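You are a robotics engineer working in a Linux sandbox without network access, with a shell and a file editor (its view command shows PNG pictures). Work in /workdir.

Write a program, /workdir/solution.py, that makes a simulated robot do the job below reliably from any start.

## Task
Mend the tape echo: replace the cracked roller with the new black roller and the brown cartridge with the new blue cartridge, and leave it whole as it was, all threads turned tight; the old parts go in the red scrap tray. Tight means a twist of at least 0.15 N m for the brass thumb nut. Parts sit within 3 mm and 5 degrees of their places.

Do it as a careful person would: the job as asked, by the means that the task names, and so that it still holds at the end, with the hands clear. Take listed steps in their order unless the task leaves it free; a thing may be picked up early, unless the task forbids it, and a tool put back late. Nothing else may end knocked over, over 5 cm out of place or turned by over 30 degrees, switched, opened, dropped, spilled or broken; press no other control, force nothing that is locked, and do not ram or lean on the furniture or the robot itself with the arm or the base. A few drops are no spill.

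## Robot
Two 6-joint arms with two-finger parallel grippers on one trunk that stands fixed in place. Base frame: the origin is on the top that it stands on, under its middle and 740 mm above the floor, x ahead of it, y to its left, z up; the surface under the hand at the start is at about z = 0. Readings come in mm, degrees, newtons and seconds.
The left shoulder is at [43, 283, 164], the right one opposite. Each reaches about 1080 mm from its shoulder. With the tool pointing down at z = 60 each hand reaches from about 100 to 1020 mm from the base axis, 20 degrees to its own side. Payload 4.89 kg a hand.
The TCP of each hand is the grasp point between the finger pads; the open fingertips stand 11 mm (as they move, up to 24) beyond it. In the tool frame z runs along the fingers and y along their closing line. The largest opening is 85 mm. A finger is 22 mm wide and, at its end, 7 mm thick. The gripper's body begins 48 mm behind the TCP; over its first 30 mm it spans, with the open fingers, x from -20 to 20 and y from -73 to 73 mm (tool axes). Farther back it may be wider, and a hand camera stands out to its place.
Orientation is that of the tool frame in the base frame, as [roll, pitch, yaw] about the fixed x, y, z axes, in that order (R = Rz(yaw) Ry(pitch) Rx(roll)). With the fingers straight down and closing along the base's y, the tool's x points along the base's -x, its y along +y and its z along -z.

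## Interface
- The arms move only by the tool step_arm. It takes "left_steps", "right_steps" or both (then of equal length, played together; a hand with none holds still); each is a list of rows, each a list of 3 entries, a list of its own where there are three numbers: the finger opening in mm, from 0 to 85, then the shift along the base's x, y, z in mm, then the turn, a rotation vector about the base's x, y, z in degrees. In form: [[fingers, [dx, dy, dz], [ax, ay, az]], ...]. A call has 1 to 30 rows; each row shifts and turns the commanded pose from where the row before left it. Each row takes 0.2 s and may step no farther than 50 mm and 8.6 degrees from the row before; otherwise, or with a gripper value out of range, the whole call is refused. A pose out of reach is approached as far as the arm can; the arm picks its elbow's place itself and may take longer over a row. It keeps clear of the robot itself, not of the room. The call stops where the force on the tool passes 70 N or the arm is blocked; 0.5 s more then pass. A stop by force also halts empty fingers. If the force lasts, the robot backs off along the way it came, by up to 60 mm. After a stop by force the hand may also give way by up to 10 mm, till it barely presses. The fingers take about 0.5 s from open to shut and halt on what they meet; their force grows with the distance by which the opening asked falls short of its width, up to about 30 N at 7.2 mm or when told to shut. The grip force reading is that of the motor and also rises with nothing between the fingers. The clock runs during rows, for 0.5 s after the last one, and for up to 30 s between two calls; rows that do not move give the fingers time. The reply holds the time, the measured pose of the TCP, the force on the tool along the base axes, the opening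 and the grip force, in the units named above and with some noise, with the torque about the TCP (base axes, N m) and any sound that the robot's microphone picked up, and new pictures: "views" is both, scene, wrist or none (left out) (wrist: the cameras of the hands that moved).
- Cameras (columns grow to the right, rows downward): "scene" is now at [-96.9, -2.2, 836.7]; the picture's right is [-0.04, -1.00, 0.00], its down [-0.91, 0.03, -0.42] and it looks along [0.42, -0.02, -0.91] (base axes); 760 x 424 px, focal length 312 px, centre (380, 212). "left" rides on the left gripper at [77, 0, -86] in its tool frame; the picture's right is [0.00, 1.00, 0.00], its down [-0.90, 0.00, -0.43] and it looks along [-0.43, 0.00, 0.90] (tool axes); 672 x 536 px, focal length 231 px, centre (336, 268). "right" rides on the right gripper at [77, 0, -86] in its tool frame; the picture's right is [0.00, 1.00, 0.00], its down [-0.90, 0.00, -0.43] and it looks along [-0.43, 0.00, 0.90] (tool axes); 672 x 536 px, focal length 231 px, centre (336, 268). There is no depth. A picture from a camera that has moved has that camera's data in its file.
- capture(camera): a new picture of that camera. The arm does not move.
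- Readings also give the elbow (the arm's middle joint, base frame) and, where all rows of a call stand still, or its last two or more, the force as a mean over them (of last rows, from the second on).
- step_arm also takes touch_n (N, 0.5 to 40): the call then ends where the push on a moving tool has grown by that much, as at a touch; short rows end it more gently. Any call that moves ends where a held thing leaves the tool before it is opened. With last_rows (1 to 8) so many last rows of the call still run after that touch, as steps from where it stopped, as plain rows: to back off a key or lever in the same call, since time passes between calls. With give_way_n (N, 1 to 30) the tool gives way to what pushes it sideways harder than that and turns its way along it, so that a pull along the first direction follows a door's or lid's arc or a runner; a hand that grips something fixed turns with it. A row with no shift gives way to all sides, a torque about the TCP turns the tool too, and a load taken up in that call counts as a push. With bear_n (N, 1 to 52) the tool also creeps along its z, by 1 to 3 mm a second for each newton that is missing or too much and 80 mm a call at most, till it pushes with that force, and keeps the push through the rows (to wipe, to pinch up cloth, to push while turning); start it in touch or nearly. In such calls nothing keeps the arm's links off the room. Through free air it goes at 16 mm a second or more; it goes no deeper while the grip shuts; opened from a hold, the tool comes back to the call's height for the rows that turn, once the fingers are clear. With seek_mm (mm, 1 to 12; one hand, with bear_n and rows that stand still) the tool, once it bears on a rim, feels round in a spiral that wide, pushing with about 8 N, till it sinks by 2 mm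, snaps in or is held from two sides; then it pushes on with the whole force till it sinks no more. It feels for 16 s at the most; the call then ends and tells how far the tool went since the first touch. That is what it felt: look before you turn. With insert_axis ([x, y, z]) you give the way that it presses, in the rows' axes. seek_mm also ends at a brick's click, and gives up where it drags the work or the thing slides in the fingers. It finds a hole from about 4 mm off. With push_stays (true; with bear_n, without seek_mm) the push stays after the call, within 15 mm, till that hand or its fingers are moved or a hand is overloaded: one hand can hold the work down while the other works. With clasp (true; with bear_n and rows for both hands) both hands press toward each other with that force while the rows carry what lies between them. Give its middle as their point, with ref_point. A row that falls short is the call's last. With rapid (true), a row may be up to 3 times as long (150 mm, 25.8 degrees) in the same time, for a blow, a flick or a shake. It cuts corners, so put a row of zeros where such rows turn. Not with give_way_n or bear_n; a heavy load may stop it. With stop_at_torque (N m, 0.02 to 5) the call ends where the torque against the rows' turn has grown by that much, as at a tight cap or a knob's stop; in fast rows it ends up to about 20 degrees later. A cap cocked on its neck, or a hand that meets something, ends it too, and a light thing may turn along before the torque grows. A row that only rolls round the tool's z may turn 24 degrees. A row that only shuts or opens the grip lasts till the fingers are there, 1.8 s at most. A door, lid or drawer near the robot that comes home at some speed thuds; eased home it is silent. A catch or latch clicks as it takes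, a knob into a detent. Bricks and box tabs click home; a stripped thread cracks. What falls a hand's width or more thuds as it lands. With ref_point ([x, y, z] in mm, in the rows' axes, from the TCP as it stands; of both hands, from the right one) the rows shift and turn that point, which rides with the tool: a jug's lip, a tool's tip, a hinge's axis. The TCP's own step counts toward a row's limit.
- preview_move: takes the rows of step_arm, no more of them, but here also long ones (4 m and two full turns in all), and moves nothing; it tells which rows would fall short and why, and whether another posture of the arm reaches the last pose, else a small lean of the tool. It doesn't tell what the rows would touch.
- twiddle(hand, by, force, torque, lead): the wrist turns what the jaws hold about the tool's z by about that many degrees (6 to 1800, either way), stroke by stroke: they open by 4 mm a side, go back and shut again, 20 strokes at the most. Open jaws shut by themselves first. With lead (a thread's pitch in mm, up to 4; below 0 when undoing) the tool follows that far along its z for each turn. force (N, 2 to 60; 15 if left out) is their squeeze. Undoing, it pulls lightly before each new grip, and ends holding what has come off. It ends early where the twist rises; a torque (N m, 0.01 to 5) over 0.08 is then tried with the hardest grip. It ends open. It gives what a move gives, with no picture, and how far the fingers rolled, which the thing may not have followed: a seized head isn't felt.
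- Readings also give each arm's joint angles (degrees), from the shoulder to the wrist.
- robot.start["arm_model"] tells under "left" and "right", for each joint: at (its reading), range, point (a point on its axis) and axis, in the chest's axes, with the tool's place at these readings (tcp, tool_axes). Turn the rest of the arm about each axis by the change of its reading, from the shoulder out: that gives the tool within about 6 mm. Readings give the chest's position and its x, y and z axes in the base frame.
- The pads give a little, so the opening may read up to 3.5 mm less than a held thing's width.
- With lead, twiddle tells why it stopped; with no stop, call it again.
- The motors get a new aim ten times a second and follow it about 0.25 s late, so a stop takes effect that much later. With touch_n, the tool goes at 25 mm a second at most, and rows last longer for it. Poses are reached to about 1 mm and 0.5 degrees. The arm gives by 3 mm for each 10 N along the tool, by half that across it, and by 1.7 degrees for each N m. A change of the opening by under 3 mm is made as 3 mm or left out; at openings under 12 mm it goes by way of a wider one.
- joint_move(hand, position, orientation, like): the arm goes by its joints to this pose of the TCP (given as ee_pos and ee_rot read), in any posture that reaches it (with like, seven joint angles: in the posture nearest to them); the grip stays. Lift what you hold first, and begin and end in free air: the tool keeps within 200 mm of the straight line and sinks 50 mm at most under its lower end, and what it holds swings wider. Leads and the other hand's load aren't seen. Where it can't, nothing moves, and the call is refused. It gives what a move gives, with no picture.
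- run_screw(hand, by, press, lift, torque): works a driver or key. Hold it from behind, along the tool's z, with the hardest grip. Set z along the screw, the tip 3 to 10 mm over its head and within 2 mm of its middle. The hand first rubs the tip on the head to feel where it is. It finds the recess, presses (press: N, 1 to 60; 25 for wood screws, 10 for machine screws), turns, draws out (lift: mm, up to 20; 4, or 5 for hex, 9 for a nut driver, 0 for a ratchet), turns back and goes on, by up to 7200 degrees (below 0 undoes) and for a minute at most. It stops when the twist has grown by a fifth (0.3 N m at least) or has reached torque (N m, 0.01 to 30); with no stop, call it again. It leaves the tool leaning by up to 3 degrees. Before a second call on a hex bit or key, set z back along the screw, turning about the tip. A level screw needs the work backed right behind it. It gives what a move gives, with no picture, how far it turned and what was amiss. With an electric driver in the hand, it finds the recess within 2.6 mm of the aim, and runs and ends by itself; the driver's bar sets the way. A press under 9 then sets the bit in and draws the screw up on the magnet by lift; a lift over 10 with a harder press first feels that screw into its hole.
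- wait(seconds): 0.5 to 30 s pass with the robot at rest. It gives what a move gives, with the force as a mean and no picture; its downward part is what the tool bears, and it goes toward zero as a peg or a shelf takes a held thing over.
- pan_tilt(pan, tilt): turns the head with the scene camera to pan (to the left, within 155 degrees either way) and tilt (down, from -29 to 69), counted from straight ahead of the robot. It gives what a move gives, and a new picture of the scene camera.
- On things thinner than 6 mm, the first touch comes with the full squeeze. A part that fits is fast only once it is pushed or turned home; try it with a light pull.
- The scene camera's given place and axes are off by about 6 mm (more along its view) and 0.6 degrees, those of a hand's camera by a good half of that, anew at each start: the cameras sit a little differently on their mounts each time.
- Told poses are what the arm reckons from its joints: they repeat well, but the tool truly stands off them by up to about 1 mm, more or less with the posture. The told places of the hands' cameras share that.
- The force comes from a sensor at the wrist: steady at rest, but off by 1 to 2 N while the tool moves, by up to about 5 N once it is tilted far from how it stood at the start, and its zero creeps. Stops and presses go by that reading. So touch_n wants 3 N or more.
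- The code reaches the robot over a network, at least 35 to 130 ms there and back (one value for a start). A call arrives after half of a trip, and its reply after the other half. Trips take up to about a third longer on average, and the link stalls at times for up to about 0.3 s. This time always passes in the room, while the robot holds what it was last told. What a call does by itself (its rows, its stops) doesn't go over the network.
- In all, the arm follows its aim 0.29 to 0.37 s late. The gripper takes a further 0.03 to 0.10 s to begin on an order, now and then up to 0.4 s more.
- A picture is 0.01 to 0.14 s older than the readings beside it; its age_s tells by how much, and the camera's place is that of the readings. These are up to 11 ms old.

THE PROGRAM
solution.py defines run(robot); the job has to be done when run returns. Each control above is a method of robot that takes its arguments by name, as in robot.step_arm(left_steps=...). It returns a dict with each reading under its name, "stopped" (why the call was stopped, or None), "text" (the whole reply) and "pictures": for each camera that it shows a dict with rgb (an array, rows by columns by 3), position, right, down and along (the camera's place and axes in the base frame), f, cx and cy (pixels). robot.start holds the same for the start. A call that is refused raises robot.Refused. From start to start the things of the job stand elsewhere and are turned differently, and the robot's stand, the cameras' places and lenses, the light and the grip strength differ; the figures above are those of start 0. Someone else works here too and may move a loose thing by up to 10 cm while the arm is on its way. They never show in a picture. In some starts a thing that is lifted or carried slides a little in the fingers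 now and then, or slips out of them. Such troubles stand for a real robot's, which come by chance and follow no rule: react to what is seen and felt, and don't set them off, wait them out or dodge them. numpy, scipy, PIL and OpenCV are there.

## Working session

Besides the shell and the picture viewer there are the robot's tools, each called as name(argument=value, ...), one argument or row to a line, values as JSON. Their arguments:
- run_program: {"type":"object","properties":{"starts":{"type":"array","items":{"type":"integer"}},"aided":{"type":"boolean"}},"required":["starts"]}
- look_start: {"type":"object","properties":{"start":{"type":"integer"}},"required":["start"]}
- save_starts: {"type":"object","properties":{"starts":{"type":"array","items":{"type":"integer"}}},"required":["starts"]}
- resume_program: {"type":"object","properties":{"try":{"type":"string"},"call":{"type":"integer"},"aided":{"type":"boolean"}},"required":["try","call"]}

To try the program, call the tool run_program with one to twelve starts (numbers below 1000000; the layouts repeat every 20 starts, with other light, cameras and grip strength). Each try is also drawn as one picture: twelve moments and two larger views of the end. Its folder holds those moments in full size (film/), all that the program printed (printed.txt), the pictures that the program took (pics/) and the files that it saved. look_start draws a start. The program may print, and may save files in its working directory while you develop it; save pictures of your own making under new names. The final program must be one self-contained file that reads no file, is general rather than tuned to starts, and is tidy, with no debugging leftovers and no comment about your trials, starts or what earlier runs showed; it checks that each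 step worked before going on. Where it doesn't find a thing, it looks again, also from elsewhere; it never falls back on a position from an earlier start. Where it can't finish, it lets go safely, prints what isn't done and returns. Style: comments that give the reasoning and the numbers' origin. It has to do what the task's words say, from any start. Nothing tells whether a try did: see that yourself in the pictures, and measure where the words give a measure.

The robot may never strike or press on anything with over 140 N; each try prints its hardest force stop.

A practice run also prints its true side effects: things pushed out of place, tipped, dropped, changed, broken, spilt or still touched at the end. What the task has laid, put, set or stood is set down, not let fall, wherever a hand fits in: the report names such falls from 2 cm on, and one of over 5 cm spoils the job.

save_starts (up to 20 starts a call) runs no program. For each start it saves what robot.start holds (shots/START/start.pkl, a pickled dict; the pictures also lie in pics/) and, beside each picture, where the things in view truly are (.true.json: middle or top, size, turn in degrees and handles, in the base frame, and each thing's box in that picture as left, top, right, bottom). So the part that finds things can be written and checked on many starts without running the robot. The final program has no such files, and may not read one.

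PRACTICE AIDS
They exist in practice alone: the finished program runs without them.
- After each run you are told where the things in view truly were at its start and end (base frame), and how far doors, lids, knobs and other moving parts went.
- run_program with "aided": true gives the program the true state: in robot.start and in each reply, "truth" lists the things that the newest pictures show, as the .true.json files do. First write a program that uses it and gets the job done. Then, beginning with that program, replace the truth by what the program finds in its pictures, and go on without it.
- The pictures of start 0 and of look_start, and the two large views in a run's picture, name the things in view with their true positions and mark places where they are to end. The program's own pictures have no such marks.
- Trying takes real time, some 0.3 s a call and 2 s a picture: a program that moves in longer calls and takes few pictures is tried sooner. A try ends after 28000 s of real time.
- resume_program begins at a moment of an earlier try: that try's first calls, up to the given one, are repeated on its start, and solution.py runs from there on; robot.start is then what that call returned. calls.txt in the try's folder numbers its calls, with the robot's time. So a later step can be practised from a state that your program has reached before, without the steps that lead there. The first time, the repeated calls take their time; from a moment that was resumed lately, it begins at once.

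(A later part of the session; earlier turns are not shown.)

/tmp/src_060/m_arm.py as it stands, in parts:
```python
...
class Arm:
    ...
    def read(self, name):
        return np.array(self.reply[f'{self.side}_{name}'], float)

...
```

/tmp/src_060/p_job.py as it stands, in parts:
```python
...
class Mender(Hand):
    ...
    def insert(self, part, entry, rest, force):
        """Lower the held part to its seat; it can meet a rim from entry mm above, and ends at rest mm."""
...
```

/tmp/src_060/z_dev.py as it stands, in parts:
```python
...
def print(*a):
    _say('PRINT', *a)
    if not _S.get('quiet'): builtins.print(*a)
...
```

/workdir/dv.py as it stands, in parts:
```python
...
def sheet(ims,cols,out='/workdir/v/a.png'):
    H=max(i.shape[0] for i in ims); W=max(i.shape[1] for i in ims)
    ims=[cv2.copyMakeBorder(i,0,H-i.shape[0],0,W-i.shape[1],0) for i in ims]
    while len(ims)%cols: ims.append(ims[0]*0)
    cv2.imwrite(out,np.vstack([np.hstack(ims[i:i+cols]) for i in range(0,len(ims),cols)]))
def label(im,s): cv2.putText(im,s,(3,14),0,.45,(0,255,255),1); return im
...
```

View /workdir/v/a.png

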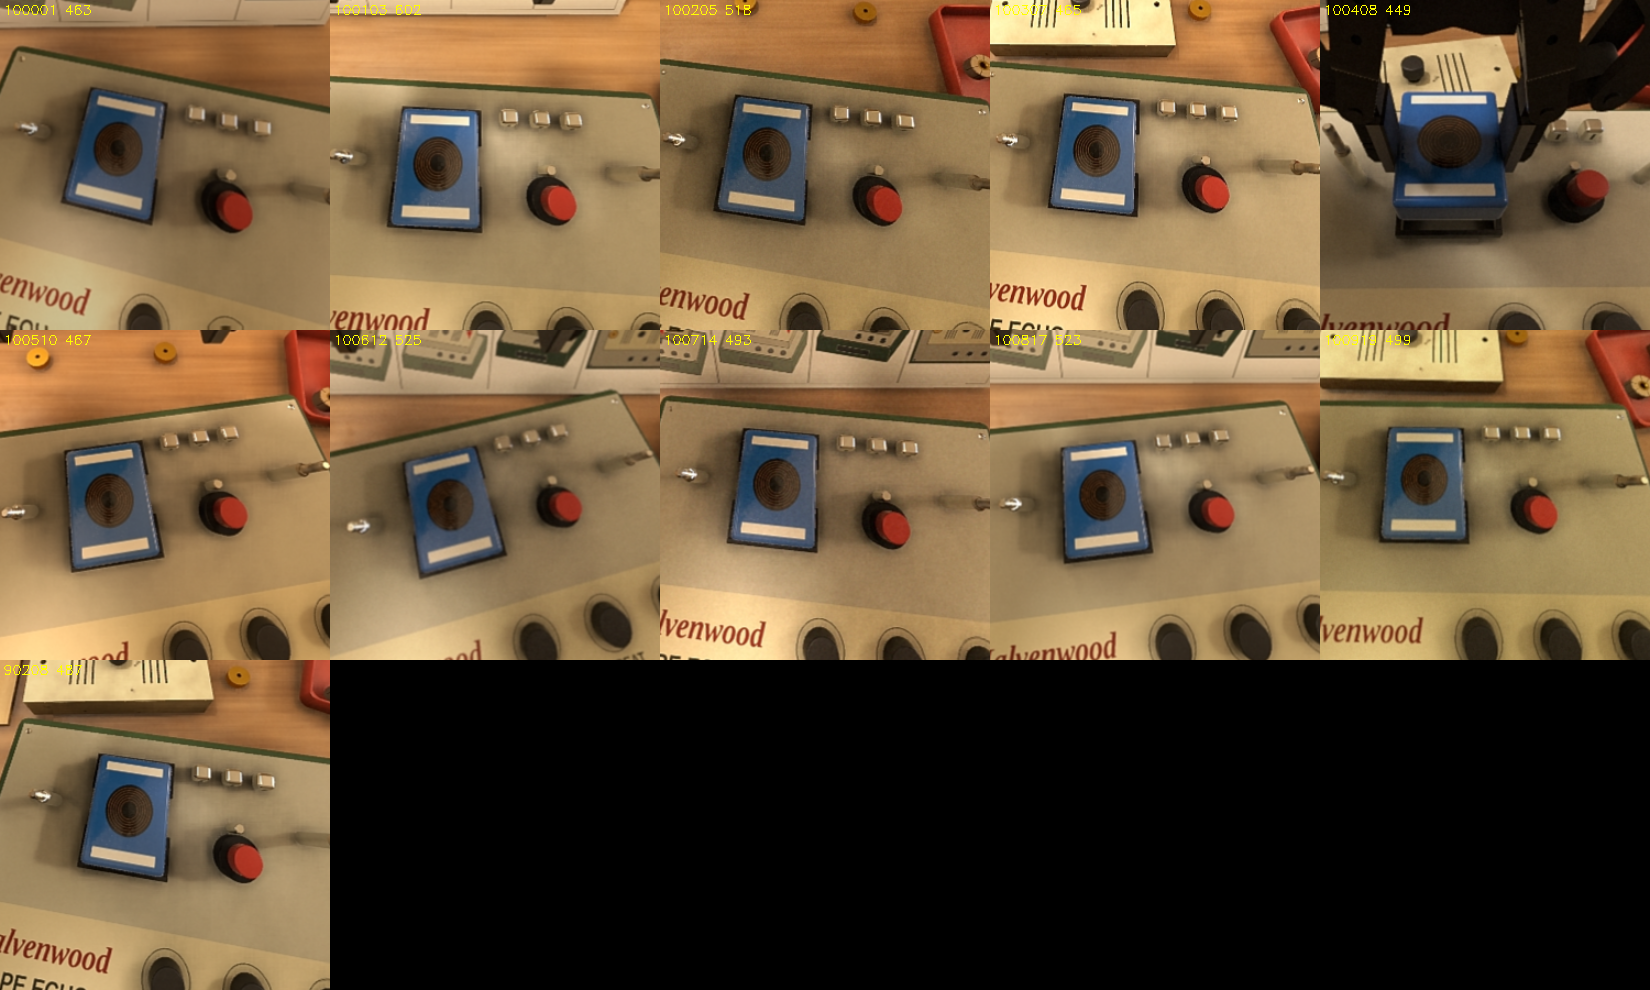

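```bash
cd /workdir; cat > /tmp/h4.py <<'E'
import sys; sys.path.insert(0,'/workdir')
from dv import *
import re
def pics(run): return {int(os.path.basename(f).split('_')[0]):f for f in glob.glob('/workdir/runs/%s/pics/*_left.png'%run)}
def im(run,n): return label(cv2.resize(cv2.imread(pics(run)[n])[::-1,::-1].copy(),(448,357),interpolation=cv2.INTER_AREA),'%s %d'%(run[9:],n))
ims=[im('060_start100408',n) for n in sorted(pics('060_start100408')) if n>449][:2]
for run in ('060_start90208','060_start100103','060_start100919'):
    L=open('/workdir/runs/%s/calls.txt'%run).read().splitlines()
    hits=[l for l in L if 'left the tool' in l]; print(run,[h[:160] for h in hits],L[200][:200])
sheet(ims,2)
E
python3 /tmp/h4.py; sed -n '330,420p' runs/060_start100919/calls.txt | grep -v -E "preview|capture" | cut -c1-170 | head -50
```

```text
060_start90208 [] 201 378.4 s step_arm
060_start100103 [] 201 355.1 s step_arm
060_start100919 [] 201 372.3 s step_arm
331 516.9 s step_arm
333 518.3 s step_arm
334 520.8 s step_arm
335 522.4 s step_arm
336 524.0 s step_arm
338 526.2 s step_arm
341 528.2 s step_arm
344 531.4 s step_arm
347 533.4 s step_arm
352 536.1 s step_arm
354 537.5 s step_arm
355 540.0 s step_arm
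357 541.8 s step_arm
359 543.6 s step_arm
361 547.9 s step_arm
363 549.3 s step_arm
364 550.7 s step_arm
365 552.1 s step_arm
366 553.7 s step_arm
367 555.3 s step_arm
369 557.4 s step_arm
370 560.1 s step_arm
371 561.7 s step_arm
373 563.9 s step_arm
376 565.9 s step_arm
379 569.3 s step_arm
382 571.1 s step_arm
385 573.3 s step_arm
388 578.4 s step_arm
391 580.4 s step_arm
396 583.4 s step_arm
398 584.7 s step_arm
399 587.3 s step_arm
401 589.0 s step_arm
403 591.3 s step_arm
409 597.9 s step_arm
412 600.1 s step_arm
413 601.3 s step_arm
414 603.4 s step_arm
415 605.0 s step_arm
416 606.5 s step_arm
418 608.3 s step_arm
```

View /workdir/v/a.png

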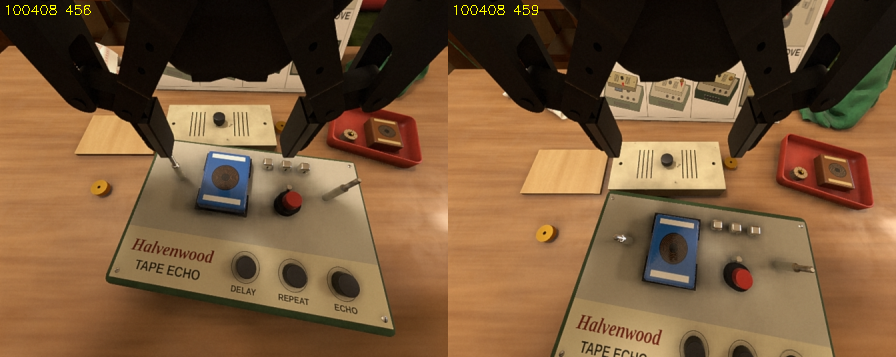

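```bash
cd /workdir; cat > /tmp/h5.py <<'E'
import sys; sys.path.insert(0,'/workdir')
from dv import *
import json
run='060_start100919'
P={int(os.path.basename(f).split('_')[0]):f for f in glob.glob('/workdir/runs/%s/pics/*_left.png'%run)}
ns=[n for n in sorted(P) if 268<n<332][-15:]
sheet([label(cv2.imread(P[n])[::-1,::-1][90:390,176:496].copy(),str(n)) for n in ns],5)
E
python3 /tmp/h5.py; cmp solution.py runs/060_start100919/solution.py && echo delivered_is_tested
```

```text
delivered_is_tested
```

View /workdir/v/a.png

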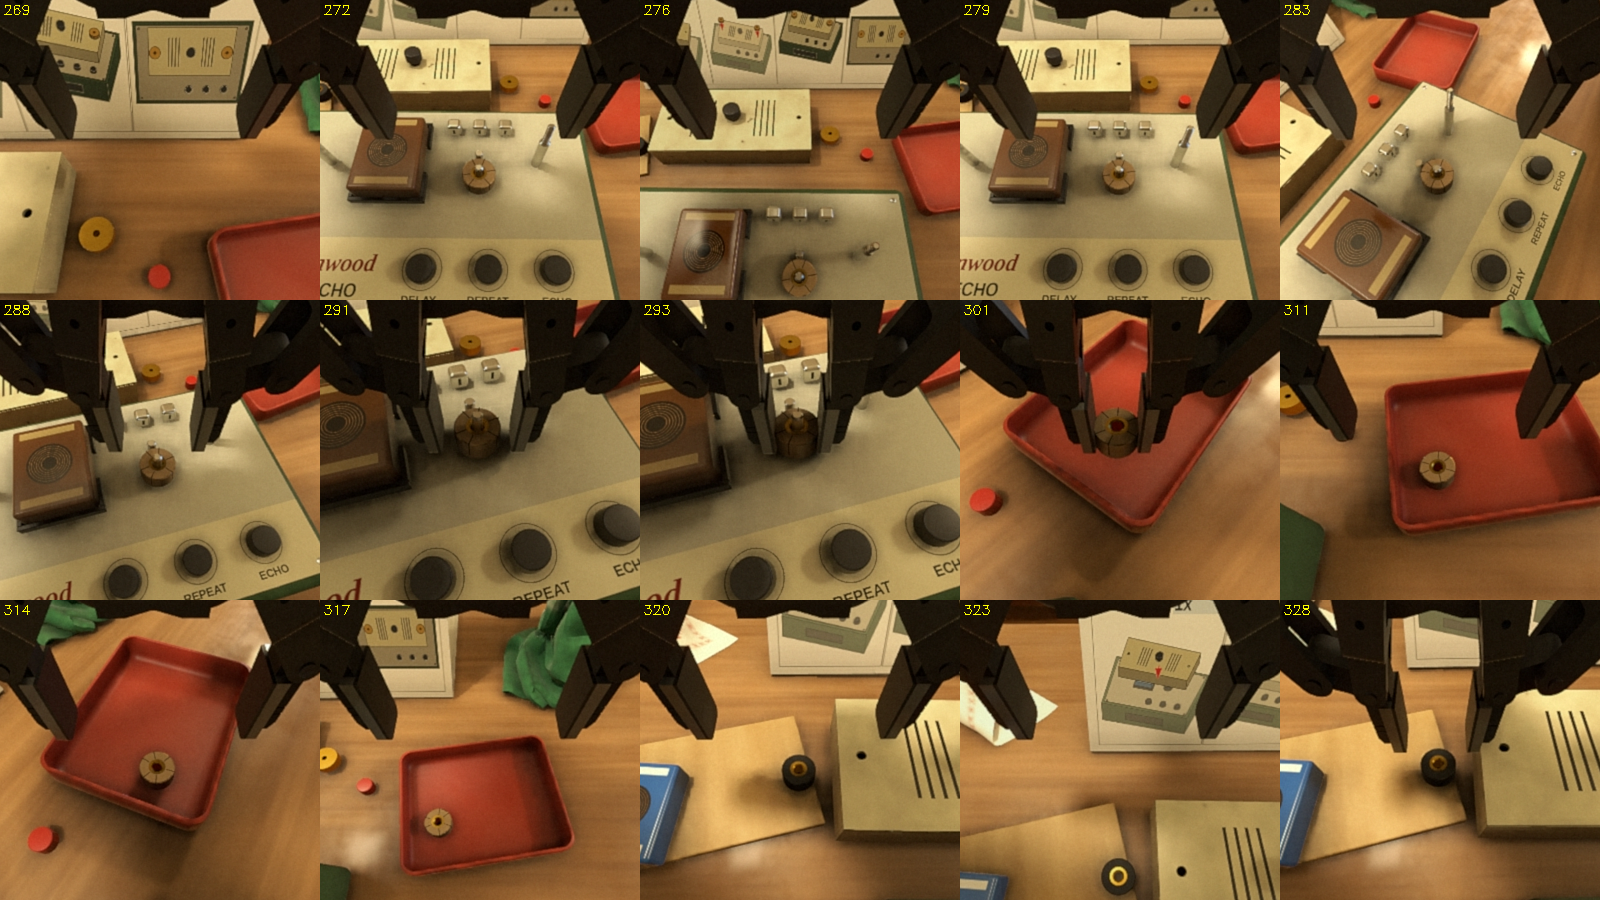

